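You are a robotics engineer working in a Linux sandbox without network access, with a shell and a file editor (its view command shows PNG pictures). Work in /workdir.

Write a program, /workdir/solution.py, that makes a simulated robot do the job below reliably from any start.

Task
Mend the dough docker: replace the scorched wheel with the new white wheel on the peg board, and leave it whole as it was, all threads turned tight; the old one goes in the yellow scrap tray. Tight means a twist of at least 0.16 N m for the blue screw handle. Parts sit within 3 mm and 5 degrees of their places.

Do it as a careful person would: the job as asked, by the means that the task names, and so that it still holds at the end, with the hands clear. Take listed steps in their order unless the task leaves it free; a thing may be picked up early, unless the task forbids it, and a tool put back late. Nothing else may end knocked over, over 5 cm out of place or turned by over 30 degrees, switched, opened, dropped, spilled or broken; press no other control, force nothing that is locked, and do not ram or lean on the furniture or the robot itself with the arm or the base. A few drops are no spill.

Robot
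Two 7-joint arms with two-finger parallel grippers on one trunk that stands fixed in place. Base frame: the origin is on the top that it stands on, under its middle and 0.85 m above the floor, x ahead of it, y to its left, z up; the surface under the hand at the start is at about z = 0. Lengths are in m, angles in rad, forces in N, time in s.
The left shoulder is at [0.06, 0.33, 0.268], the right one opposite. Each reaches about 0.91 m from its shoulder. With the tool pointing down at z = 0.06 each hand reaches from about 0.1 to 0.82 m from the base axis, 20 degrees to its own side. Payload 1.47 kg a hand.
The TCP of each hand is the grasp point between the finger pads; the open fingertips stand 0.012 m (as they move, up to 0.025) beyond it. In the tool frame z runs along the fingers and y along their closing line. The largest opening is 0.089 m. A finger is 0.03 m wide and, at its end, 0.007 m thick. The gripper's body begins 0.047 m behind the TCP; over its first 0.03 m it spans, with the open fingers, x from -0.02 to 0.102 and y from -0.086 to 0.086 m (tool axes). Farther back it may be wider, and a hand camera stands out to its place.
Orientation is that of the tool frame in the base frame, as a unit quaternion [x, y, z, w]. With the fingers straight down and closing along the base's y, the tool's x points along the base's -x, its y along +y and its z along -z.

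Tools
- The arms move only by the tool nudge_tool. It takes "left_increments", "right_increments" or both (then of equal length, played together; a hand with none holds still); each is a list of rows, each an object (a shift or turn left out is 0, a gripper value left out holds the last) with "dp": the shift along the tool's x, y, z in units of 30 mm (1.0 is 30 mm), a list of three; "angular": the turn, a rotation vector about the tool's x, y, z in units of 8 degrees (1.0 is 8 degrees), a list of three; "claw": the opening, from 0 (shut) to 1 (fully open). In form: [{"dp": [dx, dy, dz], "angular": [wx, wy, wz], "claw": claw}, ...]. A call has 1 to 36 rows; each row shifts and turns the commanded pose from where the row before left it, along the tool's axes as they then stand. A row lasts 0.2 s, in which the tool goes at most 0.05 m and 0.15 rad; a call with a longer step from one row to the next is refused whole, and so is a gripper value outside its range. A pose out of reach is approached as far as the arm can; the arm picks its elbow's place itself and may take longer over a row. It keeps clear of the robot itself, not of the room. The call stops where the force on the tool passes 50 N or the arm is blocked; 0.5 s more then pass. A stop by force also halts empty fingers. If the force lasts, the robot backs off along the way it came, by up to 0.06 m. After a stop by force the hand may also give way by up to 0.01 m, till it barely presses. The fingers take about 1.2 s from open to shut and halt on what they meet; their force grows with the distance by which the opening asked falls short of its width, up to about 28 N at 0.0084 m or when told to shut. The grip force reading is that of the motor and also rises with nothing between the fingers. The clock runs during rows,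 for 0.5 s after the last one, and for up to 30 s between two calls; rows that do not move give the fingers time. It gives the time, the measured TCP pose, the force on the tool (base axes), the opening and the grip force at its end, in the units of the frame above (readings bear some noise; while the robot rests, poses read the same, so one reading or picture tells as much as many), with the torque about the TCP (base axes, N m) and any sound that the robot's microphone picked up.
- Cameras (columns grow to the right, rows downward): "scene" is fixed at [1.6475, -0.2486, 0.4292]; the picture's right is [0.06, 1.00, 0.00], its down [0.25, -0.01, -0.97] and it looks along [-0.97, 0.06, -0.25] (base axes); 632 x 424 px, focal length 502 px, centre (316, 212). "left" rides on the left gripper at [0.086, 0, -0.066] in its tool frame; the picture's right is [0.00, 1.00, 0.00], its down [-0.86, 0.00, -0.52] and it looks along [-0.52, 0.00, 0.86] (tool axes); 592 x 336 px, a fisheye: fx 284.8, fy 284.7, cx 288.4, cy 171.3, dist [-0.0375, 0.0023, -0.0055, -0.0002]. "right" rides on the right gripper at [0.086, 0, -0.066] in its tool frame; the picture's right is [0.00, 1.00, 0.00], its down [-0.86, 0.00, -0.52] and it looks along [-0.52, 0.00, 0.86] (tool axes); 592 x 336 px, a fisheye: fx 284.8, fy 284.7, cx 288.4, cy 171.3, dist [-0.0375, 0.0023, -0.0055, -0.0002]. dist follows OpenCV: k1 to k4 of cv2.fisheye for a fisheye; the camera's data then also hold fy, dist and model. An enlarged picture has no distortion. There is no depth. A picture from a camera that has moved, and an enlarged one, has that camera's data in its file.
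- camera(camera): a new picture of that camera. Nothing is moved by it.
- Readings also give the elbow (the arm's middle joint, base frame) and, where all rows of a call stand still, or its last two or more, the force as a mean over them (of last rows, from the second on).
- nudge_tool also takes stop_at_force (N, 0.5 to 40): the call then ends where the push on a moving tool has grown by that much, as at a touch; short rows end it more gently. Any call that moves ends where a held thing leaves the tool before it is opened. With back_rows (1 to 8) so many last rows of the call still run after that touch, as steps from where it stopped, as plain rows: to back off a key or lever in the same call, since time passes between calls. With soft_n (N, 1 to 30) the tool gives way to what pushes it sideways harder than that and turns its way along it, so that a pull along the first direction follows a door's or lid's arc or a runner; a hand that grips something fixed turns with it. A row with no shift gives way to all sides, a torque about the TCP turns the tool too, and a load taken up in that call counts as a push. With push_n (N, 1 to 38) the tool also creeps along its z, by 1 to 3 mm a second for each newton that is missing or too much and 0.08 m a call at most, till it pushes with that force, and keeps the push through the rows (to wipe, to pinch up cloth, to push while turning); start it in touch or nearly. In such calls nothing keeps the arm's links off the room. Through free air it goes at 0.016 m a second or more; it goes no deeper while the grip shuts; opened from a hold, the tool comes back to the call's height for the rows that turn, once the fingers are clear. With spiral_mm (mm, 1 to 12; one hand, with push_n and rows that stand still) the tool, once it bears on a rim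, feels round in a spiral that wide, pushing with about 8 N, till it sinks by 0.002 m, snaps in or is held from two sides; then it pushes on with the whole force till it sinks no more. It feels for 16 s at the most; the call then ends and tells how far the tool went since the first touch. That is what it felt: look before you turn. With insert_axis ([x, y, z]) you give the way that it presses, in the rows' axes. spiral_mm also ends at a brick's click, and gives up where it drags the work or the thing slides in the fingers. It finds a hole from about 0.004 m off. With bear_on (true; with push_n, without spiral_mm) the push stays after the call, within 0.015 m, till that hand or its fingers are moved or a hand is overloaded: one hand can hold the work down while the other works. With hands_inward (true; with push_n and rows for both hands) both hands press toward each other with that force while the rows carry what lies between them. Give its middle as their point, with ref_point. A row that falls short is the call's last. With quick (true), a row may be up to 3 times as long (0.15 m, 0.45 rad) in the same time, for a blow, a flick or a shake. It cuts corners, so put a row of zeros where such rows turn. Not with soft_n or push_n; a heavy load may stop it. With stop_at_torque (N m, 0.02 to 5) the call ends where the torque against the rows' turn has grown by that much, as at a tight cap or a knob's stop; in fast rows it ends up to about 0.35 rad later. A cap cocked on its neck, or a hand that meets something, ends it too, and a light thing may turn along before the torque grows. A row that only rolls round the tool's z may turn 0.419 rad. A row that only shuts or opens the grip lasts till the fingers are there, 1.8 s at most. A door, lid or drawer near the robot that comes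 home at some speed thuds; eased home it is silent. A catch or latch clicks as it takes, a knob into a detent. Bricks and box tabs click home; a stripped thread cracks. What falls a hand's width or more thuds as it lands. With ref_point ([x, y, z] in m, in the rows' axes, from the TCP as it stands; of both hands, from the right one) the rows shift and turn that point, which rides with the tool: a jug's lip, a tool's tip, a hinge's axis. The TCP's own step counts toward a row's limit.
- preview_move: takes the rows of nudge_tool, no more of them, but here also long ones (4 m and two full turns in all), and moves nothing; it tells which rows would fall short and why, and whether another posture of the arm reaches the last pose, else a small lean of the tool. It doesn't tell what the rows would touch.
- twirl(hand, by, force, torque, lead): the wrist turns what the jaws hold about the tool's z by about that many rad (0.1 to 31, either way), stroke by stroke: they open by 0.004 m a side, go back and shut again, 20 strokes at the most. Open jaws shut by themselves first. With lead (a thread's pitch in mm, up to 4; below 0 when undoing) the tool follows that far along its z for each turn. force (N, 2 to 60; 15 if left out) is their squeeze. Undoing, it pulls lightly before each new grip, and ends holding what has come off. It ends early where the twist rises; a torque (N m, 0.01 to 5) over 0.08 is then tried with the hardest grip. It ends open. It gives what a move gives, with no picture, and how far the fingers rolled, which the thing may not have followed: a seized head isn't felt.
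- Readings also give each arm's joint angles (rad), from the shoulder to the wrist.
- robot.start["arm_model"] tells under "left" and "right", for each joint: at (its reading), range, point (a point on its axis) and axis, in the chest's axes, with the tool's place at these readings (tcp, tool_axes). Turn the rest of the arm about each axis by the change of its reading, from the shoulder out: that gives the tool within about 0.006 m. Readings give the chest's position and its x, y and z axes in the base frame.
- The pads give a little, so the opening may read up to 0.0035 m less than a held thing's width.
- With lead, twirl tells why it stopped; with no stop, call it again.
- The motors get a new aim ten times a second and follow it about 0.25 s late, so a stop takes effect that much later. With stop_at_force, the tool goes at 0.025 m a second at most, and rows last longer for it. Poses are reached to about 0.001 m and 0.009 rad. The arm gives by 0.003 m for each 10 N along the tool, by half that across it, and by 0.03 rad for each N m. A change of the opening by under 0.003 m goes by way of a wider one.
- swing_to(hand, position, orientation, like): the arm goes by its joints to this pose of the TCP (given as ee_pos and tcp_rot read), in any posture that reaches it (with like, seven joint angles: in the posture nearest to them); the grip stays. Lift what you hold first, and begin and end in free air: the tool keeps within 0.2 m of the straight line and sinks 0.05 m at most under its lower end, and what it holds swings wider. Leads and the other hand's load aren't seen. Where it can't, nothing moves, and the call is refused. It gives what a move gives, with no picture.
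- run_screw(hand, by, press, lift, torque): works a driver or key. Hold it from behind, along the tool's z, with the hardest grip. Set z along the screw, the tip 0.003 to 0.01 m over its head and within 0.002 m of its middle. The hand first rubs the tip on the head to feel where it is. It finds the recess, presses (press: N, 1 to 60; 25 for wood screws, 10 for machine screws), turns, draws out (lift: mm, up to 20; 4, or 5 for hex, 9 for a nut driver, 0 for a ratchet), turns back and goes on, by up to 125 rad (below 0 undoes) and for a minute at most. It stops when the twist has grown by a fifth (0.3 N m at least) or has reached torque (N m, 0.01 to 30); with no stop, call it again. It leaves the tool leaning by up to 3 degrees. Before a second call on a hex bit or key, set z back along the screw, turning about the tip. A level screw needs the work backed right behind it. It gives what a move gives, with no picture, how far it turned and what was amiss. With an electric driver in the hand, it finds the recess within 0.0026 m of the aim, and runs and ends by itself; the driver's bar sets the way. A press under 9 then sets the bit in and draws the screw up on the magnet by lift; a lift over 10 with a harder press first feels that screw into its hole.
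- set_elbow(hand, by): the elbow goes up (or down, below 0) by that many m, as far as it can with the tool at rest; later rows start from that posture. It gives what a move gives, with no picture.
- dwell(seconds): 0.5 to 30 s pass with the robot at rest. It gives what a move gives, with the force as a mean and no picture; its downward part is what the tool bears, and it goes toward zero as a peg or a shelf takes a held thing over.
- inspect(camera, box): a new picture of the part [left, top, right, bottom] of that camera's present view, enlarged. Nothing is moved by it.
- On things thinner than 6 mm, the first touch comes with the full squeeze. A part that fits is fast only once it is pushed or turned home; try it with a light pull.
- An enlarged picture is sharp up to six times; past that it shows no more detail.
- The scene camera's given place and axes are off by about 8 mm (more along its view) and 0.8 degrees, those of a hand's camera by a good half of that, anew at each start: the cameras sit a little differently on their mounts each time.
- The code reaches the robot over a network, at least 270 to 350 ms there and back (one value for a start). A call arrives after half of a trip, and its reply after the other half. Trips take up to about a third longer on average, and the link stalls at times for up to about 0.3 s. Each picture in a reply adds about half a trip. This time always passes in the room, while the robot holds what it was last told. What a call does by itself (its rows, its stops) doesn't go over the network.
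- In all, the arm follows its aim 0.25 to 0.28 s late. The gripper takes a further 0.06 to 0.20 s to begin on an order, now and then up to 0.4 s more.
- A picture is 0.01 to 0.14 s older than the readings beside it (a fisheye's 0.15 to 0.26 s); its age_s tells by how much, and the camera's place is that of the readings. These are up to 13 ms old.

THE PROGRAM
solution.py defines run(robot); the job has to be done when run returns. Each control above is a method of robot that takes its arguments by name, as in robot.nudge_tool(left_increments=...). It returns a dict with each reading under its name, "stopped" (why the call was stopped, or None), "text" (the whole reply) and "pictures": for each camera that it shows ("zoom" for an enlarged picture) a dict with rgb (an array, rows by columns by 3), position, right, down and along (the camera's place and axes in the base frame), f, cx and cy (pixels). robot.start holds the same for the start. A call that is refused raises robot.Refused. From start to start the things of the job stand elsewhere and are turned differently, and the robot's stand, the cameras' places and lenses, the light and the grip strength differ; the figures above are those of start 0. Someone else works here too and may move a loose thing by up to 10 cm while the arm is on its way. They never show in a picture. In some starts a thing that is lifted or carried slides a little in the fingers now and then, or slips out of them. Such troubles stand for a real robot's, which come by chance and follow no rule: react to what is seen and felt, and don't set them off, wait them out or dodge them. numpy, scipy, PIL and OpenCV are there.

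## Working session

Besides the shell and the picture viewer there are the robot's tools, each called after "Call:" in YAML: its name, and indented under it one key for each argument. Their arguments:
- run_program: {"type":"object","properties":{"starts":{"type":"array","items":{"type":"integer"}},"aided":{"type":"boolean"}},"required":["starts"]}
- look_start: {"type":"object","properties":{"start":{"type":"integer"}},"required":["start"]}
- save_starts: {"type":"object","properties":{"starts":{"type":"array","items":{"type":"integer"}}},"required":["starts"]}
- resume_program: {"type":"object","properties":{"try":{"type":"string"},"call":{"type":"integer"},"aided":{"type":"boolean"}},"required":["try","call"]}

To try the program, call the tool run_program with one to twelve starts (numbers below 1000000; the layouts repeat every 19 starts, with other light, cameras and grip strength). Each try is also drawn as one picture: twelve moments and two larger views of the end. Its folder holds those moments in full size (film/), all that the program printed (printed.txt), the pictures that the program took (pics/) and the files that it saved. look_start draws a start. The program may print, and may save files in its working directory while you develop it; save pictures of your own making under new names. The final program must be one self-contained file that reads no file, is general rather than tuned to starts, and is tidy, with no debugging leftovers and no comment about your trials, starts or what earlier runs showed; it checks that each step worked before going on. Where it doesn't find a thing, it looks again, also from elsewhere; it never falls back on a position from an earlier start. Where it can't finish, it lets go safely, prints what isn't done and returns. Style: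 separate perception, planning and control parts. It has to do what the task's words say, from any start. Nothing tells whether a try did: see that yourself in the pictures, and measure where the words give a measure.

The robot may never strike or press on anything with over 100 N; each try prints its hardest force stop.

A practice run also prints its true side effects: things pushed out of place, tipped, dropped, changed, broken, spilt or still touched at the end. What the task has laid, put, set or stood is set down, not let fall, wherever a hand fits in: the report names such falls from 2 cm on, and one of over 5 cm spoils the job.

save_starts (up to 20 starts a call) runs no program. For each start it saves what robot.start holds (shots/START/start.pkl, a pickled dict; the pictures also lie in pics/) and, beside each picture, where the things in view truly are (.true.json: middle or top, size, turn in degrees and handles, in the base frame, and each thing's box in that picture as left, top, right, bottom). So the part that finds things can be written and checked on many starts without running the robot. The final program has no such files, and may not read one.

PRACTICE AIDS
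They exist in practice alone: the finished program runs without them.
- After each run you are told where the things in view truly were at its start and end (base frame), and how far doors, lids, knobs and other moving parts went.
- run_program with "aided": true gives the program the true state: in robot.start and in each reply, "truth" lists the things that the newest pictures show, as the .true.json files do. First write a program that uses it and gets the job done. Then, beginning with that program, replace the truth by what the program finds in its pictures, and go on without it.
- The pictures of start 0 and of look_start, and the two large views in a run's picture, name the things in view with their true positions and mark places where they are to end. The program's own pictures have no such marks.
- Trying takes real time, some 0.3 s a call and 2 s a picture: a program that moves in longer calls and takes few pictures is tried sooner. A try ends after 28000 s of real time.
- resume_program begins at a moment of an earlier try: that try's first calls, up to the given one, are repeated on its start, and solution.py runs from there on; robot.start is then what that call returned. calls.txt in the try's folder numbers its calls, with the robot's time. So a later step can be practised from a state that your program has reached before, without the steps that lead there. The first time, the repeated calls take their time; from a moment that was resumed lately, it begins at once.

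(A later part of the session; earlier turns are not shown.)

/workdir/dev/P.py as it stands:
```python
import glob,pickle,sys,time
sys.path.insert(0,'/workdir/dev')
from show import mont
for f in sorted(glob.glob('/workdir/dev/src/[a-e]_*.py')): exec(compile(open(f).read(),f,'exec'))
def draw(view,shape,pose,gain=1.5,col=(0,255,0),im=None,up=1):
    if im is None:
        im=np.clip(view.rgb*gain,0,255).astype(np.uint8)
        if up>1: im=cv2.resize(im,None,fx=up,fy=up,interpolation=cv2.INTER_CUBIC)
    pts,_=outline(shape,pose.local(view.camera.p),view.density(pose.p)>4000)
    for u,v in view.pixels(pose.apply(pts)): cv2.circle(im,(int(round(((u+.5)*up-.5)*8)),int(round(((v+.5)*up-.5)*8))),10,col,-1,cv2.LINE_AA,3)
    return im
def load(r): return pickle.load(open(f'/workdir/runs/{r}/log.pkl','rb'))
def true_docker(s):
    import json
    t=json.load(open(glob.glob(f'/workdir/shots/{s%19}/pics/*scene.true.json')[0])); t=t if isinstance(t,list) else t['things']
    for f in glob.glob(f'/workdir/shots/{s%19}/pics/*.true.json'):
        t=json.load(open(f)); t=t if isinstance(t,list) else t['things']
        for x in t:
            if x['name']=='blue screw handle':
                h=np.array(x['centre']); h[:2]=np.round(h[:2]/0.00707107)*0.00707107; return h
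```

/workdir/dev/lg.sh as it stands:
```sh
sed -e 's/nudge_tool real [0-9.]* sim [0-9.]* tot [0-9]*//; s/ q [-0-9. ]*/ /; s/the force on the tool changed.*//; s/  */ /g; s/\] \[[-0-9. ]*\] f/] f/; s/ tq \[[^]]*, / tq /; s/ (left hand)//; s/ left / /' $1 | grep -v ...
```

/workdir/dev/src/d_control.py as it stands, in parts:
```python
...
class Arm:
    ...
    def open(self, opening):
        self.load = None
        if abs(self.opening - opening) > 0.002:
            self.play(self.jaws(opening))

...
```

```bash
cd /workdir; bash dev/lg.sh runs/008_start1/log.txt | cut -c1-170 | tail -42; grep -o 'stopped in row.*' runs/008_start1/log.txt | cut -c1-220 | sort | uniq | head; grep -h 'left the tool' runs/008_start*/log.txt | cut -c1-400
```

```text
[174 ] guard [ 0.5389 -0.0131 0.2421] err [2.2 5. 4.7] f [ 0.3 -0.2 0. ] tq -0.02] w 0.0333 28.6 stopped in row 9: 
[175 ] leave [ 0.5378 -0.01 0.2892] err [ 1.1 8.1 -0.8] f [0.2 0.9 0.2] tq 0.01] w 0.0521 0.1 
 truth steel collar [0.538, -0.014, 0.221] 137.0 0
[177 ] [ 0.3103 -0.1054 0.1498] err [ 0.3 4.6 -0.2] f [0.6 0.3 0.2] tq 0.0] w 0.0442 0.0 
 truth blue screw handle [0.31, -0.11, 0.037] 120.0 0
[179 ] settle [ 0.3104 -0.1054 0.1499] err [ 0.4 4.6 -0.1] f [-0.4 -0.3 -0.4] tq 0.0] w 0.0442 0.0 
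[182 ] settle [ 0.3126 -0.1049 0.0606] err [ 2.6 5.1 -1.4] f [0.4 0.1 0.1] tq 0.0] w 0.0442 0.0 
[186 ] close [ 0.3097 -0.1096 0.0626] err [ 2. 5.8 -0.8] f [-0.1 0.2 -0.1] tq 0.0] w 0.026 28.0 
[187 ] carry [ 0.5405 -0.0094 0.3228] err [ 3.1 4.7 -2.2] f [ 0.3 -0.6 -0.3] tq 0.0] w 0.026 27.8 
[188 ] [ 0.5393 -0.0099 0.3244] err [ 1.9 4.2 -0.6] f [ 0.2 0.1 -0.9] tq -0.01] w 0.026 28.1 
[189 ] settle [ 0.5388 -0.0093 0.3113] err [ 1.4 4.8 -0.7] f [-0.2 -0.9 0.4] tq 0.01] w 0.026 27.3 
 truth blue screw handle [0.538, -0.014, 0.286] 15.0 0
[193 ] seat [ 0.5369 -0.0129 0.2997] err [1.4 5.5 4.6] f [ 0.9 -0.1 -1.6] tq 0.0] w 0.026 27.4 stopped in row 15: 
[194 ] press [ 0.537 -0.013 0.2997] err [1.5 5.4 1. ] f [ 0.2 -0.9 -0.5] tq 0.01] w 0.026 27.8 
[195 ] stroke [ 0.5374 -0.013 0.2986] err [1.9 5.4 0.9] f [-0.4 -0.7 -0.4] tq 0.02] w 0.026 27.7 
[196 ] pull [ 0.5373 -0.0134 0.2986] err [ 1.8 5. -3.1] f [ 0.3 0. -0.7] tq 0.02] w 0.026 28.5 stopped in row 5: 
engaged True
[197 ] back [ 0.5371 -0.013 0.2994] err [1.6 5.4 0.8] f [-0.2 -0.3 0.6] tq 0.01] w 0.026 27.9 
[198 ] stroke [ 0.5363 -0.0134 0.2986] err [0.8 5. 1. ] f [-0.1 -2.6 2.9] tq 0.06] w 0.026 27.9 
[199 ] pull [ 0.5372 -0.0138 0.2984] err [ 1.7 4.6 -3.2] f [ 0.2 0.1 -0.2] tq 0.01] w 0.026 28.2 stopped in row 4: 
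engaged True
[200 ] back [ 0.5363 -0.0134 0.2988] err [0.8 5. 0.4] f [1.4 0.2 1.6] tq 0.03] w 0.026 28.4 
[201 ] stroke [ 0.5368 -0.0137 0.2977] err [1.3 4.7 0.3] f [-0.7 0.1 1.7] tq 0.04] w 0.026 27.5 
[202 ] back [ 0.537 -0.0133 0.2977] err [1.5 5.1 0.3] f [-0.8 -0.5 0. ] tq 0.03] w 0.026 27.9 
[203 ] stroke [ 0.5368 -0.0135 0.2968] err [1.3 4.9 0.5] f [-0.9 -1.6 1.1] tq -0.01] w 0.026 28.2 
[204 ] back [ 0.5371 -0.0138 0.2949] err [ 1.6 4.6 -1.4] f [-0.2 -0.8 -0.4] tq 0.0] w 0.026 27.4 
[205 ] stroke [ 0.5371 -0.0128 0.2942] err [ 1.6 5.6 -1.1] f [ 0.4 -2.5 0.8] tq 0.0] w 0.026 28.2 
[206 ] back [ 0.5374 -0.0133 0.2951] err [ 1.9 5.1 -0.2] f [ 0.5 -0.1 0.1] tq 0.0] w 0.026 27.8 
[207 ] stroke [ 0.5367 -0.0135 0.2941] err [ 1.2 4.9 -0.1] f [ 1.5 -3.5 2.3] tq 0.01] w 0.026 27.5 
[208 ] back [ 0.5377 -0.0145 0.2939] err [ 2.2 3.9 -0.3] f [-0.3 -0.3 0.2] tq -0.01] w 0.026 27.9 
[209 ] stroke [ 0.5367 -0.0135 0.2929] err [ 1.2 4.9 -0.3] f [ 0.6 -0.6 3.1] tq 0.07] w 0.026 27.9 
[210 ] back [ 0.5357 -0.0128 0.2914] err [ 0.2 5.6 -1.8] f [ 0. -0.3 0.6] tq 0.01] w 0.026 27.8 
[211 ] stroke [ 0.537 -0.0128 0.2912] err [ 1.5 5.6 -1. ] f [ 0.9 1.2 -0.6] tq -0.12] w 0.026 27.5 stopped in row 7: the torque grew by the amount asked; the commanded po
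yaw 266.92202743409194
[212 ] hold [ 0.5371 -0.0126 0.2912] err [1.6 5.8 0. ] f [0.6 0.4 0.5] tq -0.07] w 0.026 27.8 
[213 ] tighten [ 0.5372 -0.0127 0.2912] err [1.7 5.7 0. ] f [ 0.6 0.1 -0.5] tq 0.03] w 0.026 28.3 
[214 ] tighten [ 0.5366 -0.0125 0.2913] err [1.1 5.9 0.1] f [ 1.5 0.9 -0.3] tq 0.15] w 0.026 27.7 
[215 ] tighten [ 0.5372 -0.0123 0.2912] err [1.7 6.1 0. ] f [1.5 1.6 0.7] tq 0.23] w 0.026 27.7 
[216 ] tighten [ 0.5373 -0.0121 0.2913] err [1.8 6.3 0.1] f [2.3 0.1 0. ] tq 0.27] w 0.026 27.3 
[217 ] tighten [ 0.5371 -0.0121 0.2913] err [1.6 6.3 0.1] f [ 3.3 -0.6 -0.9] tq 0.28] w 0.026 28.3 
[218 ] leave [ 0.5361 -0.0144 0.3457] err [0.6 4. 0.7] f [-0.3 0.2 -0.6] tq 0.03] w 0.05 0.1 
 truth blue screw handle [0.537, -0.014, 0.267] 13.0 0
stopped in row 10 (left hand): the force on the tool changed by as much as was asked; the commanded pose now lies on the row's line, as far along as the tool got 
stopped in row 10 (right hand): the force on the tool changed by as much as was asked; the commanded pose now lies on the row's line, as far along as the tool got 
stopped in row 11 (left hand): the force on the tool changed by as much as was asked; the commanded pose now lies on the row's line, as far along as the tool got 
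stopped in row 15 (left hand): the force on the tool changed by as much as was asked; the commanded pose now lies on the row's line, as far along as the tool got 
stopped in row 4 (left hand): the force on the tool changed by as much as was asked; the commanded pose now lies on the row's line, as far along as the tool got 
stopped in row 5 (left hand): the force on the tool changed by as much as was asked; the commanded pose now lies on the row's line, as far along as the tool got 
stopped in row 6 (left hand): the force on the tool changed by as much as was asked; the commanded pose now lies on the row's line, as far along as the tool got 
stopped in row 7 (left hand): the torque grew by the amount asked; the commanded pose is now the measured one 
stopped in row 8 (left hand): the force on the tool changed by as much as was asked; the commanded pose now lies on the row's line, as far along as the tool got 
stopped in row 9 (left hand): the force on the tool changed by as much as was asked; the commanded pose now lies on the row's line, as far along as the tool got 
[73 nudge_tool real 4.3 sim 3.3 tot 714] carry left [ 0.3401 -0.1133  0.2707] err [ 1.000e-01 -3.300e+00  2.359e+02] [-0.1  0.1 -0.2] f [-0.9 -1.2 -0.7] tq [0.09, -0.08, -0.03] w 0.0 22.8 q 1.7 -1.428 stopped in row 9 (left hand): the held thing left the tool; the commanded pose is now the measured one ['heard: thud']
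[176 nudge_tool real 3.7 sim 1.7 tot 1107] lift left [ 0.4774 -0.2415  0.0337] err [  46.4 -121.5 -252.7] [ -4.7 -19.8  38.1] f [ 0.6 -1.5  0.8] tq [0.02, 0.05, -0.01] w 0.0297 18.8 q 1.229 -0.346 stopped in row 4 (left hand): the held thing left the tool; the commanded pose is now the measured one ['stops so far: 7, the hardest at 76 N']
[25 nudge_tool real 20.5 sim 2.2 tot 487] carry left [0.5438 0.1062 0.3285] err [ 143.8 -103.8  255.5] [   0.2   -1.1 -104.6] f [ 0.2 -0.5  0.5] tq [-0.02, 0.07, 0.0] w 0.0002 18.6 q 1.464 2.204 stopped in row 4 (left hand): the held thing left the tool; the commanded pose is now the measured one 
[156 nudge_tool real 5.1 sim 3.2 tot 988] lift left [ 0.3608 -0.1187  0.2866] err [0.8 1.3 0.2] [0.2 0.1 0.2] f [0.3 0.7 0. ] tq [0.01, 0.02, -0.03] w 0.0 16.8 q 1.56 -1.562 stopped in row 10 (left hand): the held thing left the tool; the commanded pose is now the measured one ['heard: thud']
```

View /workdir/runs/008_start1/film.png

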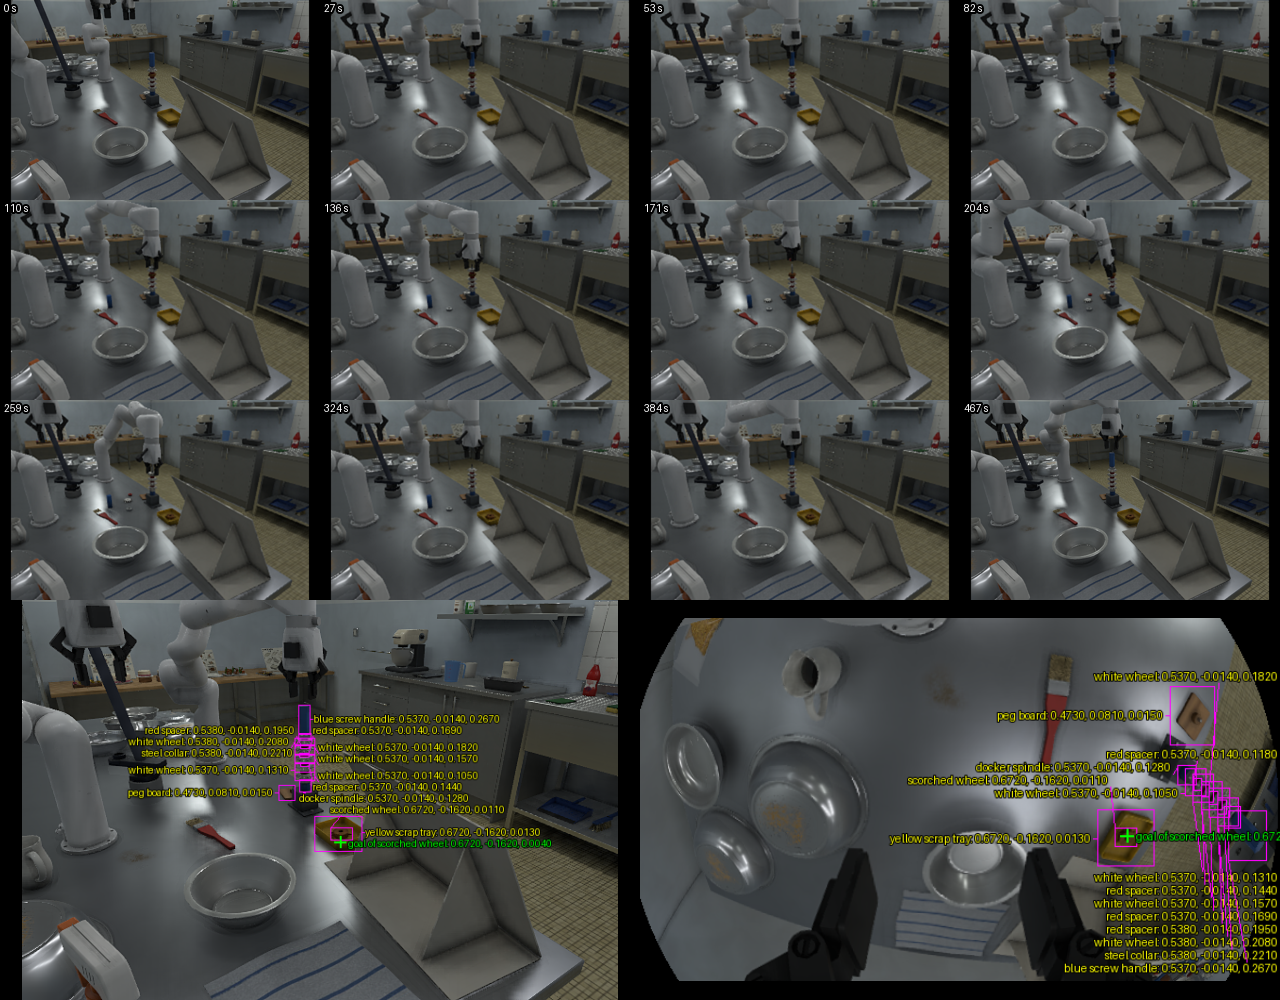

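```bash
cd /workdir; for s in 0 1 3 4 5 8 9 11; do echo "== $s"; grep -E 'engaged|\] (pull|seat|press|tighten|hold) ' runs/008_start$s/log.txt | sed -e 's/nudge_tool//; s/ tot [0-9]*//; s/ left \[[^]]* \(0\.[0-9]*\) *\] err \[[^]]*\] \[[^]]*\]/ z \1/; s/(left hand).*//; s/ q [-0-9. ]*/ /; s/  */ /g' | cut -c1-120; done | head -120; grep -E '\] (stroke|back) ' runs/008_start1/log.txt | cut -c1-50 | tr '\n' ' '
```

```text
== 0
[21 real 19.7 sim 1.7] pull z 0.2999 f [-0.4 0.6 -0.8] tq [0.0, 0.01, -0.01] w 0.026 13.3 stopped in row 4 
[24 real 18.0 sim 1.8] pull z 0.3047 f [-0.2 0.5 -1.5] tq [0.01, -0.02, -0.02] w 0.0261 13.1 
== 1
[23 real 17.6 sim 1.6] pull z 0.3026 f [0.3 0.9 0.8] tq [-0.02, 0.03, 0.01] w 0.0263 12.9 stopped in row 4 
[26 real 12.3 sim 1.9] pull z 0.3074 f [-0.2 0.8 -1. ] tq [0.0, 0.02, 0.0] w 0.0259 14.0 
[193 real 16.6 sim 4.4] seat z 0.2997 f [ 0.9 -0.1 -1.6] tq [-0.1, 0.02, 0.0] w 0.026 27.4 stopped in row 15 
[194 real 18.8 sim 1.5] press z 0.2997 f [ 0.2 -0.9 -0.5] tq [-0.08, -0.01, 0.01] w 0.026 27.8 
[196 real 21.2 sim 2.1] pull z 0.2986 f [ 0.3 0. -0.7] tq [-0.05, -0.03, 0.02] w 0.026 28.5 stopped in row 5 
engaged True
[199 real 15.7 sim 1.7] pull z 0.2984 f [ 0.2 0.1 -0.2] tq [-0.02, 0.03, 0.01] w 0.026 28.2 stopped in row 4 
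engaged True
[212 real 15.0 sim 1.5] hold z 0.2912 f [0.6 0.4 0.5] tq [-0.04, 0.0, -0.07] w 0.026 27.8 
[213 real 16.3 sim 2.2] tighten z 0.2912 f [ 0.6 0.1 -0.5] tq [-0.02, -0.03, 0.03] w 0.026 28.3 
[214 real 11.5 sim 1.5] tighten z 0.2913 f [ 1.5 0.9 -0.3] tq [0.01, -0.09, 0.15] w 0.026 27.7 
[215 real 11.9 sim 1.5] tighten z 0.2912 f [1.5 1.6 0.7] tq [-0.04, 0.02, 0.23] w 0.026 27.7 
[216 real 13.3 sim 1.4] tighten z 0.2913 f [2.3 0.1 0. ] tq [0.01, 0.04, 0.27] w 0.026 27.3 
[217 real 15.5 sim 1.5] tighten z 0.2913 f [ 3.3 -0.6 -0.9] tq [0.02, -0.02, 0.28] w 0.026 28.3 
== 3
[23 real 18.3 sim 1.7] pull z 0.3027 f [-0.2 -0.7 -0.7] tq [0.04, 0.05, 0.03] w 0.0258 14.2 stopped in row 4 
[26 real 19.9 sim 2.0] pull z 0.307 f [-0.1 -0.6 -0.2] tq [0.0, -0.01, 0.0] w 0.0259 15.9 
[190 real 18.3 sim 4.8] seat z 0.299 f [-0.3 -0.5 -0.1] tq [0.05, 0.09, 0.02] w 0.0261 27.9 stopped in row 16 
[191 real 18.3 sim 1.5] press z 0.2991 f [ 0.2 -0.3 2.3] tq [0.04, 0.19, -0.04] w 0.0261 27.8 
[193 real 21.4 sim 1.8] pull z 0.2979 f [-0.5 -0.2 0.5] tq [0.17, 0.17, 0.02] w 0.0261 27.9 stopped in row 5 
engaged True
[196 real 16.7 sim 1.8] pull z 0.2989 f [ 0.4 0.1 -3.1] tq [0.19, -0.09, 0.02] w 0.0261 27.4 
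engaged False
[197 real 22.5 sim 2.6] seat z 0.2965 f [-0.2 -0.6 -0.1] tq [0.05, -0.01, 0.01] w 0.0261 27.9 stopped in row 8 
[199 real 15.0 sim 1.5] press z 0.2975 f [-0.8 1.3 5.8] tq [0.14, 0.12, 0.01] w 0.0261 28.0 
[213 real 14.4 sim 1.5] hold z 0.2881 f [1.7 0.1 0.1] tq [-0.04, 0.04, -0.16] w 0.0261 28.0 
[214 real 14.6 sim 1.5] tighten z 0.2881 f [-0.2 0. -0.2] tq [0.01, -0.02, 0.0] w 0.0261 27.9 
[215 real 13.1 sim 1.5] tighten z 0.2881 f [ 1.2 0.4 -0.9] tq [-0.01, 0.03, 0.02] w 0.0261 27.7 
[216 real 12.5 sim 1.5] tighten z 0.2881 f [ 0.7 -0.5 0.5] tq [-0.01, 0.03, 0.25] w 0.0261 27.8 
[217 real 13.2 sim 1.5] tighten z 0.2881 f [ 2.6 0. -0.5] tq [0.04, -0.03, 0.26] w 0.0261 27.8 
[218 real 13.8 sim 1.5] tighten z 0.2881 f [0.8 0.2 0.4] tq [0.02, 0.05, 0.27] w 0.0261 27.4 
[219 real 13.0 sim 1.5] tighten z 0.2881 f [-0.2 0.3 0.4] tq [0.0, 0.02, 0.63] w 0.0261 27.3 
== 4
[22 real 17.3 sim 1.9] pull z 0.3046 f [ 0.4 -0.4 -5.1] tq [0.11, -0.01, 0.03] w 0.026 16.3 
== 5
[20 real 18.4 sim 1.6] pull z 0.3015 f [-0.9 1. -0.3] tq [0.02, -0.03, 0.02] w 0.0261 16.4 stopped in row 4 
[23 real 13.7 sim 1.8] pull z 0.3065 f [ 0.4 -0.5 -0.9] tq [0.04, 0.01, 0.02] w 0.026 17.2 
[180 real 22.0 sim 5.0] seat z 0.2994 f [-0.1 1.1 -0.6] tq [0.03, -0.08, -0.01] w 0.0259 28.1 stopped in row 18 
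[181 real 17.4 sim 1.4] press z 0.2994 f [-0.4 0.4 1.9] tq [0.04, -0.02, 0.02] w 0.0259 27.8 
[183 real 21.8 sim 1.9] pull z 0.2984 f [ 0.6 0.2 -1. ] tq [-0.05, -0.03, 0.01] w 0.0259 27.4 stopped in row 5 
engaged True
[186 real 16.9 sim 1.9] pull z 0.2969 f [0.1 0.1 0.4] tq [-0.02, -0.01, 0.0] w 0.0259 28.0 stopped in row 5 
engaged True
[199 real 13.0 sim 1.4] hold z 0.2907 f [0.5 0.4 0.8] tq [0.01, 0.01, -0.21] w 0.0259 28.2 
[200 real 11.6 sim 1.5] tighten z 0.2907 f [-0.2 0. -0.7] tq [0.03, -0.02, 0.03] w 0.0259 27.8 
[201 real 14.5 sim 1.4] tighten z 0.2907 f [-0.8 0. 0.1] tq [0.0, 0.02, 0.02] w 0.0259 28.1 
[202 real 14.8 sim 1.4] tighten z 0.2907 f [-0.3 0.2 -0.5] tq [-0.01, -0.01, 0.24] w 0.0259 27.9 
[203 real 14.6 sim 1.5] tighten z 0.2907 f [-0.5 0.3 -0.5] tq [0.03, -0.01, 0.27] w 0.0259 27.7 
[204 real 12.5 sim 1.4] tighten z 0.2907 f [-0.3 -0.1 -0.2] tq [0.01, -0.03, 0.26] w 0.0259 28.0 
[205 real 13.8 sim 1.4] tighten z 0.2907 f [-0.4 -0.5 0. ] tq [-0.05, -0.02, 0.4] w 0.0259 27.8 
== 8
[22 real 20.8 sim 1.7] pull z 0.3014 f [-0.6 -0.6 -1. ] tq [0.0, 0.04, -0.04] w 0.0262 14.0 stopped in row 5 
[25 real 18.1 sim 1.8] pull z 0.3067 f [-0.7 -0.5 0.2] tq [-0.02, 0.0, 0.02] w 0.026 13.9 
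== 9
[23 real 18.1 sim 1.7] pull z 0.3007 f [ 1.1 -0.6 -0.3] tq [0.03, 0.01, -0.02] w 0.026 13.6 stopped in row 4 
[26 real 13.8 sim 1.9] pull z 0.3057 f [-0.2 -0.1 -0.6] tq [0.01, 0.03, -0.01] w 0.026 12.0 
== 11
[23 real 24.7 sim 2.0] pull z 0.3028 f [-0.1 -0.3 -1.2] tq [-0.02, 0.0, -0.01] w 0.026 13.7 stopped in row 5 
[26 real 24.9 sim 2.5] pull z 0.3086 f [-0.4 1.1 0. ] tq [-0.01, -0.03, 0.01] w 0.0257 12.7 
[188 real 15.4 sim 3.3] seat z 0.3043 f [ 0. -0.6 0.5] tq [-0.05, -0.03, 0.0] w 0.026 27.6 stopped in row 9 
[189 real 18.6 sim 1.5] press z 0.3044 f [0.6 0.3 0. ] tq [0.01, -0.11, -0.01] w 0.026 28.0 
[191 real 15.8 sim 1.9] pull z 0.3034 f [ 1.6 -0.5 -0.8] tq [0.04, -0.12, -0.02] w 0.026 27.7 stopped in row 5 
engaged True
[194 real 14.9 sim 1.8] pull z 0.3028 f [ 0.9 -0.7 -3.7] tq [0.0, -0.01, 0.01] w 0.026 28.4 stopped in row 5 
engaged True
[207 real 11.9 sim 1.5] hold z 0.2969 f [0.1 1. 0.9] tq [-0.07, -0.04, -0.13] w 0.0259 27.8 
[208 real 10.9 sim 1.5] tighten z 0.2969 f [ 0.4 -0.6 0.8] tq [0.02, -0.02, 0.0] w 0.0259 27.7 
[209 real 11.3 sim 1.5] tighten z 0.2969 f [ 0.1 -0.5 -0.3] tq [-0.04, 0.01, 0.0] w 0.0259 28.1 
[210 real 13.5 sim 1.5] tighten z 0.2969 f [-0.9 1.9 -0.2] tq [0.04, 0.01, 0.26] w 0.0259 28.0 
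[211 real 14.0 sim 1.5] tighten z 0.2969 f [-0.1 0.1 0.2] tq [0.0, 0.01, 0.29] w 0.0259 27.8 
[10 nudge_tool real 32.7 sim 3.5 tot 52] stroke le [11 nudge_tool real 10.7 sim 4.1 tot 63] back left [12 nudge_tool real 35.3 sim 4.0 tot 98] stroke le [13 nudge_tool real 12.1 sim 4.1 tot 110] back lef [14 nudge_tool real 42.9 sim 4.3 tot 153] stroke l [15 nudge_tool real 14.3 sim 4.1 tot 168] back lef [16 nudge_tool real 51.4 sim 4.3 tot 219] stroke l [17 nudge_tool real 14.5 sim 4.0 tot 233] back lef [18 nudge_tool real 59.2 sim 5.1 tot 293] stroke l [19 nudge_tool real 15.4 sim 4.9 tot 308] back lef [20 nudge_tool real 43.2 sim 4.2 tot 351] stroke l [21 nudge_tool real 13.7 sim 4.1 tot 365] back lef [22 nudge_tool real 43.0 sim 4.0 tot 408] stroke l [24 nudge_tool real 12.5 sim 4.1 tot 438] back lef [25 nudge_tool real 42.9 sim 4.2 tot 481] stroke l [195 nudge_tool real 50.2 sim 3.5 tot 1189] stroke [197 nudge_tool real 18.1 sim 5.2 tot 1228] back l [198 nudge_tool real 36.5 sim 3.5 tot 1265] stroke [200 nudge_tool real 16.0 sim 5.3 tot 1296] back l [201 nudge_tool real 40.4 sim 3.5 tot 1337] stroke [202 nudge_tool real 19.4 sim 5.3 tot 1356] back l [203 nudge_tool real 41.8 sim 3.4 tot 1398] stroke [204 nudge_tool real 21.3 sim 5.3 tot 1419] back l [205 nudge_tool real 45.5 sim 3.4 tot 1465] stroke [206 nudge_tool real 21.7 sim 5.3 tot 1487] back l [207 nudge_tool real 49.1 sim 3.5 tot 1536] stroke [208 nudge_tool real 16.7 sim 5.3 tot 1552] back l [209 nudge_tool real 49.7 sim 3.5 tot 1602] stroke [210 nudge_tool real 18.8 sim 5.3 tot 1621] back l [211 nudge_tool real 22.9 sim 2.2 tot 1644] stroke 
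```

```bash
cd /workdir; for s in 1 3 5 11; do echo "== $s"; grep -E 'y0|^yaw|truth blue' runs/008_start$s/log.txt | tr '\n' ' '; echo; grep -E '\] (tighten|hold) ' runs/008_start$s/log.txt | sed -e 's/.*err \[[^]]*\] //' | cut -c1-100; done; cat runs/008_start1/printed.txt | tail -30 | cut -c1-600
```

```text
== 1
y0 14.999999999999998   truth blue screw handle [0.537, -0.014, 0.3] 15.0 0   truth blue screw handle [0.31, -0.11, 0.037] 120.0 0   truth blue screw handle [0.538, -0.014, 0.286] 15.0 0 yaw 266.92202743409194   truth blue screw handle [0.537, -0.014, 0.267] 13.0 0 
[ 0.3 -0.3  0.2] f [0.6 0.4 0.5] tq [-0.04, 0.0, -0.07] w 0.026 27.8 q 1.285 1.663  
[ 0.3 -0.3  0.5] f [ 0.6  0.1 -0.5] tq [-0.02, -0.03, 0.03] w 0.026 28.3 q 1.288 1.616  
[ 0.4 -0.4  0.6] f [ 1.5  0.9 -0.3] tq [0.01, -0.09, 0.15] w 0.026 27.7 q 1.293 1.569  
[ 0.2 -0.4  0.9] f [1.5 1.6 0.7] tq [-0.04, 0.02, 0.23] w 0.026 27.7 q 1.292 1.524  
[ 0.2 -0.4  0.7] f [2.3 0.1 0. ] tq [0.01, 0.04, 0.27] w 0.026 27.3 q 1.293 1.473  
[ 0.2 -0.4  1. ] f [ 3.3 -0.6 -0.9] tq [0.02, -0.02, 0.28] w 0.026 28.3 q 1.295 1.428  
== 3
y0 14.999999999999998   truth blue screw handle [0.43, 0.023, 0.299] 15.0 0   truth blue screw handle [0.3, 0.188, 0.037] 120.0 0   truth blue screw handle [0.431, 0.021, 0.288] 16.0 1 yaw 265.86529418546615   truth blue screw handle [0.431, 0.021, 0.267] 10.0 0 
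[-0.6 -0.1  0.2] f [1.7 0.1 0.1] tq [-0.04, 0.04, -0.16] w 0.0261 28.0 q 1.862 2.19  
[-0.6 -0.   0.4] f [-0.2  0.  -0.2] tq [0.01, -0.02, 0.0] w 0.0261 27.9 q 1.862 2.142  
[-0.6  0.1  0.5] f [ 1.2  0.4 -0.9] tq [-0.01, 0.03, 0.02] w 0.0261 27.7 q 1.861 2.091  
[-0.6  0.1  0.8] f [ 0.7 -0.5  0.5] tq [-0.01, 0.03, 0.25] w 0.0261 27.8 q 1.859 2.042  
[-0.5  0.1  1. ] f [ 2.6  0.  -0.5] tq [0.04, -0.03, 0.26] w 0.0261 27.8 q 1.859 1.997  
[-0.6  0.1  0.9] f [0.8 0.2 0.4] tq [0.02, 0.05, 0.27] w 0.0261 27.4 q 1.857 1.943  
[-0.6  0.1  1.5] f [-0.2  0.3  0.4] tq [0.0, 0.02, 0.63] w 0.0261 27.3 q 1.857 1.899  
== 5
y0 14.999999999999998   truth blue screw handle [0.431, 0.02, 0.299] 14.0 0   truth blue screw handle [0.18, -0.079, 0.037] 120.0 0   truth blue screw handle [0.431, 0.021, 0.287] 15.0 1 yaw 264.4854584259659   truth blue screw handle [0.431, 0.021, 0.267] 8.0 0 
[0.2 0.2 0.1] f [0.5 0.4 0.8] tq [0.01, 0.01, -0.21] w 0.0259 28.2 q 1.84 2.175  
[0.2 0.1 0.6] f [-0.2  0.  -0.7] tq [0.03, -0.02, 0.03] w 0.0259 27.8 q 1.84 2.131  
[0.2 0.1 0.5] f [-0.8  0.   0.1] tq [0.0, 0.02, 0.02] w 0.0259 28.1 q 1.84 2.079  
[0.2 0.1 0.9] f [-0.3  0.2 -0.5] tq [-0.01, -0.01, 0.24] w 0.0259 27.9 q 1.84 2.032  
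[0.2 0.1 1.1] f [-0.5  0.3 -0.5] tq [0.03, -0.01, 0.27] w 0.0259 27.7 q 1.84 1.983  
[0.2 0.1 1. ] f [-0.3 -0.1 -0.2] tq [0.01, -0.03, 0.26] w 0.0259 28.0 q 1.84 1.93  
[0.1 0.1 1.1] f [-0.4 -0.5  0. ] tq [-0.05, -0.02, 0.4] w 0.0259 27.8 q 1.841 1.88  
== 11
y0 14.999999999999998   truth blue screw handle [0.431, -0.048, 0.293] 15.0 0   truth blue screw handle [0.189, 0.037, 0.037] 120.0 0   truth blue screw handle [0.431, -0.05, 0.282] 15.0 0 yaw 267.32424507078525   truth blue screw handle [0.431, -0.05, 0.267] 16.0 0 
[ 0.2 -0.   0.1] f [0.1 1.  0.9] tq [-0.07, -0.04, -0.13] w 0.0259 27.8 q 1.522 1.6  
[ 0.2 -0.1  0.6] f [ 0.4 -0.6  0.8] tq [0.02, -0.02, 0.0] w 0.0259 27.7 q 1.524 1.557  
[ 0.1 -0.1  0.5] f [ 0.1 -0.5 -0.3] tq [-0.04, 0.01, 0.0] w 0.0259 28.1 q 1.524 1.506  
[ 0.2 -0.   1.1] f [-0.9  1.9 -0.2] tq [0.04, 0.01, 0.26] w 0.0259 28.0 q 1.522 1.466  
[ 0.2 -0.   0.9] f [-0.1  0.1  0.2] tq [0.0, 0.01, 0.29] w 0.0259 27.8 q 1.524 1.412  
[219 inspect real 1.8 sim 0.0 tot 1739]
```

```bash
cd /workdir; grep -l calibrate dev/t*.py; cat dev/t3.py; echo ----; cat dev/t4.py; echo ----; cat dev/t6.py; python3 - <<'E'
import pickle
L=pickle.load(open('runs/006_start2/log.pkl','rb'))
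for e in L: print(e['tag'],e['arm'],e['pic']['rgb'].shape,round(e['pic']['f']),e['p'],round(e['yaw'],2), [k for k in e['pic'] if k not in ('rgb','position','right','down','along','f','cx','cy')])
E
```

```text
dev/t1.py
dev/t2.py
from P import *
from dataclasses import replace
err=pickle.load(open('/workdir/tmp/err.pkl','rb'))
SH=dict(collar=(COLLAR,'steel collar'),wheel=(WHEEL,'white wheel'),spacer=(SPACER,'red spacer'),scorched=(SCORCHED,'scorched wheel'),handle=(HANDLE,'blue screw handle'))
def truth(e,name,v):
    c=[t for t in e['truth'] if t['name']==name]
    return min(c,key=lambda t:np.linalg.norm(np.array(t['centre'])-e['p'])) if c else None
ims=[];lab=[]
for s in (6,7,10,15,16):
    L=load(f'007_start{s}')
    for e in L:
        k=e['tag'].split('_')
        if len(k)<2 or k[1] not in SH or k[0] not in('table','hand','gripped'): continue
        sh,name=SH[k[1]]; v=View(e['pic'],err[s,e['arm']]); t=truth(e,name,v)
        if t is None: continue
        p0=Pose.upright(t['centre'],t['yaw']*DEG)
        c=best_shift(v,sh,p0,square_grid(0.005,0.0005),0.001)
        a=align([v],sh,c.pose,[.003,.003,.003,.03,.03,.1])
        print(s,e['tag'].ljust(20),round(c.quality,2),round(a.quality,2),np.round((a.pose.p-p0.p)*1e3,1),np.round(a.pose.R[:2,2]/DEG,1),round(wrap(a.pose.yaw-p0.yaw)/DEG,1),t['tilt'])
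        if s==7 and len(k)==2: ims.append(draw(v,sh,a.pose)); lab.append(e['tag'])
mont(ims,5,380,'/workdir/tmp/m.png',lab)
----
from P import *
from dataclasses import replace
err=pickle.load(open('/workdir/tmp/err.pkl','rb'))
SH=dict(collar=(COLLAR,'steel collar'),wheel=(WHEEL,'white wheel'),spacer=(SPACER,'red spacer'))
def truth(e,name,v):
    c=[t for t in e['truth'] if t['name']==name]
    return min(c,key=lambda t:np.linalg.norm(np.array(t['centre'])-e['p'])) if c else None
for n,(sh,name) in SH.items():
  for tag in ('table','hand'):
    prof=[]
    rr=np.arange(0.005,sh.radius+0.002,0.00005)
    for s in (6,7,10,15,16):
        e=[e for e in load(f'007_start{s}') if e['tag']==tag+'_'+n][0]; v=View(e['pic'],err[s,'left']); t=truth(e,name,v)
        p0=Pose.upright(t['centre'],t['yaw']*DEG)
        c=best_shift(v,sh,p0,square_grid(0.005,0.0005),0.001); a=align([v],sh,c.pose,[.003,.003,.003,.01,.01,.1])
        eye=a.pose.local(v.camera.p); e0=heading(eye); o=[]
        for ang in (0,90,180,270):
            A=e0+np.linspace(ang-15,ang+15,21)*DEG
            P=np.stack([rr[:,None]*np.cos(A),rr[:,None]*np.sin(A),np.full((len(rr),21),sh.height/2)],-1)
            col=sample(v.smooth(0.6),v.pixels(a.pose.apply(P))).mean(1)
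            o.append(np.sqrt((np.gradient(col,axis=0)**2).mean(1)))
        prof.append(o)
    m=np.mean(prof,0)
    print(n,tag,'tan view',round(np.hypot(*eye[:2])/(eye[2]-sh.height/2),2))
    for ang,g in zip((0,90,180,270),m):
        print('   ',ang,[(round(rr[i]*1e3,2),round(float(g[i]),1)) for i in range(1,len(rr)-1) if g[i]>g[i-1] and g[i]>=g[i+1] and g[i]>0.45])
----
from P import *
# start pictures: handle; overviews: everything
for s in range(19):
    S=pickle.load(open(f'/workdir/shots/{s}/start.pkl','rb')); h=true_docker(s); t=time.time(); o=[]
    for n in ('left','right'):
        v=View(S['pictures'][n]); f=sightings(v,HANDLE,upright_guesses(HANDLE,[0.5,0,0.2665]),0.42,[.005,.005,.005,0,0,.1],count=2)
        o.append([(round(x.quality,2),round(float(level_distance(x.pose.p,h))*1e3)) for x in f])
    print(s,o,round(time.time()-t,1))Traceback (most recent call last):
  File "<stdin>", line 3, in <module>
KeyError: 'p'
```

```bash
cd /workdir; cat dev/t2.py; python3 - <<'E'
import pickle
L=pickle.load(open('runs/006_start2/log.pkl','rb'))
for e in L: print(e['tag'],e['arm'],e['pic']['rgb'].shape,round(e['pic']['f']),[k for k in e], [k for k in e['pic'] if k not in ('rgb','position','right','down','along','f','cx','cy')])
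L=pickle.load(open('runs/008_start1/log.pkl','rb'))
for e in L[:8]: print(e['tag'],e['arm'],e['pic']['rgb'].shape,round(e['pic']['f']))
E
```

```text
from P import *
ims=[]; out={}
for s in (2,6,7,10,15,16):
    L=load(f'006_start{s}'); h=true_docker(s)
    for arm in ('left','right'):
        t=time.time()
        V=[View(e['pic']) for e in L if e['tag']=='calib' and e['arm']==arm]
        st=[]
        for v in V:
            c=max((best_shift(v,HANDLE,Pose.upright(h+z*UP,y*DEG),square_grid(0.016,0.001),0.001) for y in range(0,60,10) for z in np.arange(-.009,.01,.003)),key=lambda c:c.quality)
            a=align([v],HANDLE,c.pose,[.003,.003,.005,.02,.02,.1]); st.append(Pose.upright(a.pose.p,135*DEG+wrap(a.pose.yaw-135*DEG,TURN/6)))
            print('  ',round(c.quality,2),round(a.quality,2),end='')
        if arm=='left': r=align(V,HANDLE,Pose.upright(h,135*DEG),[.02,.02,0,0.005,0.005,.2],calibrate=True,starts=st)
        else: r=align(V,HANDLE,r.pose,[0]*6,calibrate=True,starts=st)
        print('\n',s,arm,round(r.quality,2),np.round((r.pose.p-h)*1e3,2),np.round(r.pose.R[:2,2]/DEG,2),round(r.pose.yaw/DEG,2),np.round(V[0].error[:3]*1e3,1),np.round(V[0].error[3:]/DEG,2),round(time.time()-t,1),
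          np.round(h,4),[t['centre'] for t in L[0]['truth'] if 'handle' in t['name']] if L[0].get('truth') else '')
        out[s,arm]=V[0].error
pickle.dump(out,open('/workdir/tmp/err.pkl','wb'))
for s in (6,7,10,15,16): print(s,[e['tag'] for e in load(f'007_start{s}')][-1],len(load(f'007_start{s}')))
start scene (424, 632, 3) 582 ['tag', 'arm', 'pic', 'truth'] ['age_s']
start right (336, 592, 3) 285 ['tag', 'arm', 'pic', 'truth'] ['fy', 'dist', 'model', 'age_s']
start left (336, 592, 3) 285 ['tag', 'arm', 'pic', 'truth'] ['fy', 'dist', 'model', 'age_s']
overview left (336, 592, 3) 285 ['tag', 'arm', 'pic', 'p', 'R', 'yaw', 'pitch', 'w', 'truth'] ['fy', 'dist', 'model', 'age_s']
calib_full left (336, 592, 3) 285 ['tag', 'arm', 'pic', 'p', 'R', 'yaw', 'pitch', 'w', 'truth'] ['fy', 'dist', 'model', 'age_s']
calib left (592, 592, 3) 1183 ['tag', 'arm', 'pic', 'p', 'R', 'yaw', 'pitch', 'w', 'truth'] ['age_s']
calib_full left (336, 592, 3) 285 ['tag', 'arm', 'pic', 'p', 'R', 'yaw', 'pitch', 'w', 'truth'] ['fy', 'dist', 'model', 'age_s']
calib left (592, 592, 3) 1183 ['tag', 'arm', 'pic', 'p', 'R', 'yaw', 'pitch', 'w', 'truth'] ['age_s']
calib_full left (336, 592, 3) 285 ['tag', 'arm', 'pic', 'p', 'R', 'yaw', 'pitch', 'w', 'truth'] ['fy', 'dist', 'model', 'age_s']
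calib left (592, 592, 3) 1184 ['tag', 'arm', 'pic', 'p', 'R', 'yaw', 'pitch', 'w', 'truth'] ['age_s']
calib_full left (336, 592, 3) 285 ['tag', 'arm', 'pic', 'p', 'R', 'yaw', 'pitch', 'w', 'truth'] ['fy', 'dist', 'model', 'age_s']
calib left (592, 592, 3) 1340 ['tag', 'arm', 'pic', 'p', 'R', 'yaw', 'pitch', 'w', 'truth'] ['age_s']
peg_full left (336, 592, 3) 285 ['tag', 'arm', 'pic', 'p', 'R', 'yaw', 'pitch', 'w', 'truth'] ['fy', 'dist', 'model', 'age_s']
peg left (592, 592, 3) 1278 ['tag', 'arm', 'pic', 'p', 'R', 'yaw', 'pitch', 'w', 'truth'] ['age_s']
calib_full right (336, 592, 3) 285 ['tag', 'arm', 'pic', 'p', 'R', 'yaw', 'pitch', 'w', 'truth'] ['fy', 'dist', 'model', 'age_s']
calib right (592, 592, 3) 1428 ['tag', 'arm', 'pic', 'p', 'R', 'yaw', 'pitch', 'w', 'truth'] ['age_s']
calib_full right (336, 592, 3) 285 ['tag', 'arm', 'pic', 'p', 'R', 'yaw', 'pitch', 'w', 'truth'] ['fy', 'dist', 'model', 'age_s']
calib right (592, 592, 3) 1087 ['tag', 'arm', 'pic', 'p', 'R', 'yaw', 'pitch', 'w', 'truth'] ['age_s']
tray_full right (336, 592, 3) 285 ['tag', 'arm', 'pic', 'p', 'R', 'yaw', 'pitch', 'w', 'truth'] ['fy', 'dist', 'model', 'age_s']
tray_near right (336, 592, 3) 285 ['tag', 'arm', 'pic', 'p', 'R', 'yaw', 'pitch', 'w', 'truth'] ['fy', 'dist', 'model', 'age_s']
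scene scene (424, 632, 3) 582 ['tag', 'arm', 'pic', 'truth'] ['age_s']
hand_handle left (592, 592, 3) 799
table_handle_full left (336, 592, 3) 285
table_handle left (592, 592, 3) 1321
stack_collar left (592, 592, 3) 1088
gripped_collar left (592, 592, 3) 885
hand_collar left (592, 592, 3) 882
table_collar_full left (336, 592, 3) 285
table_collar left (592, 592, 3) 1170
```

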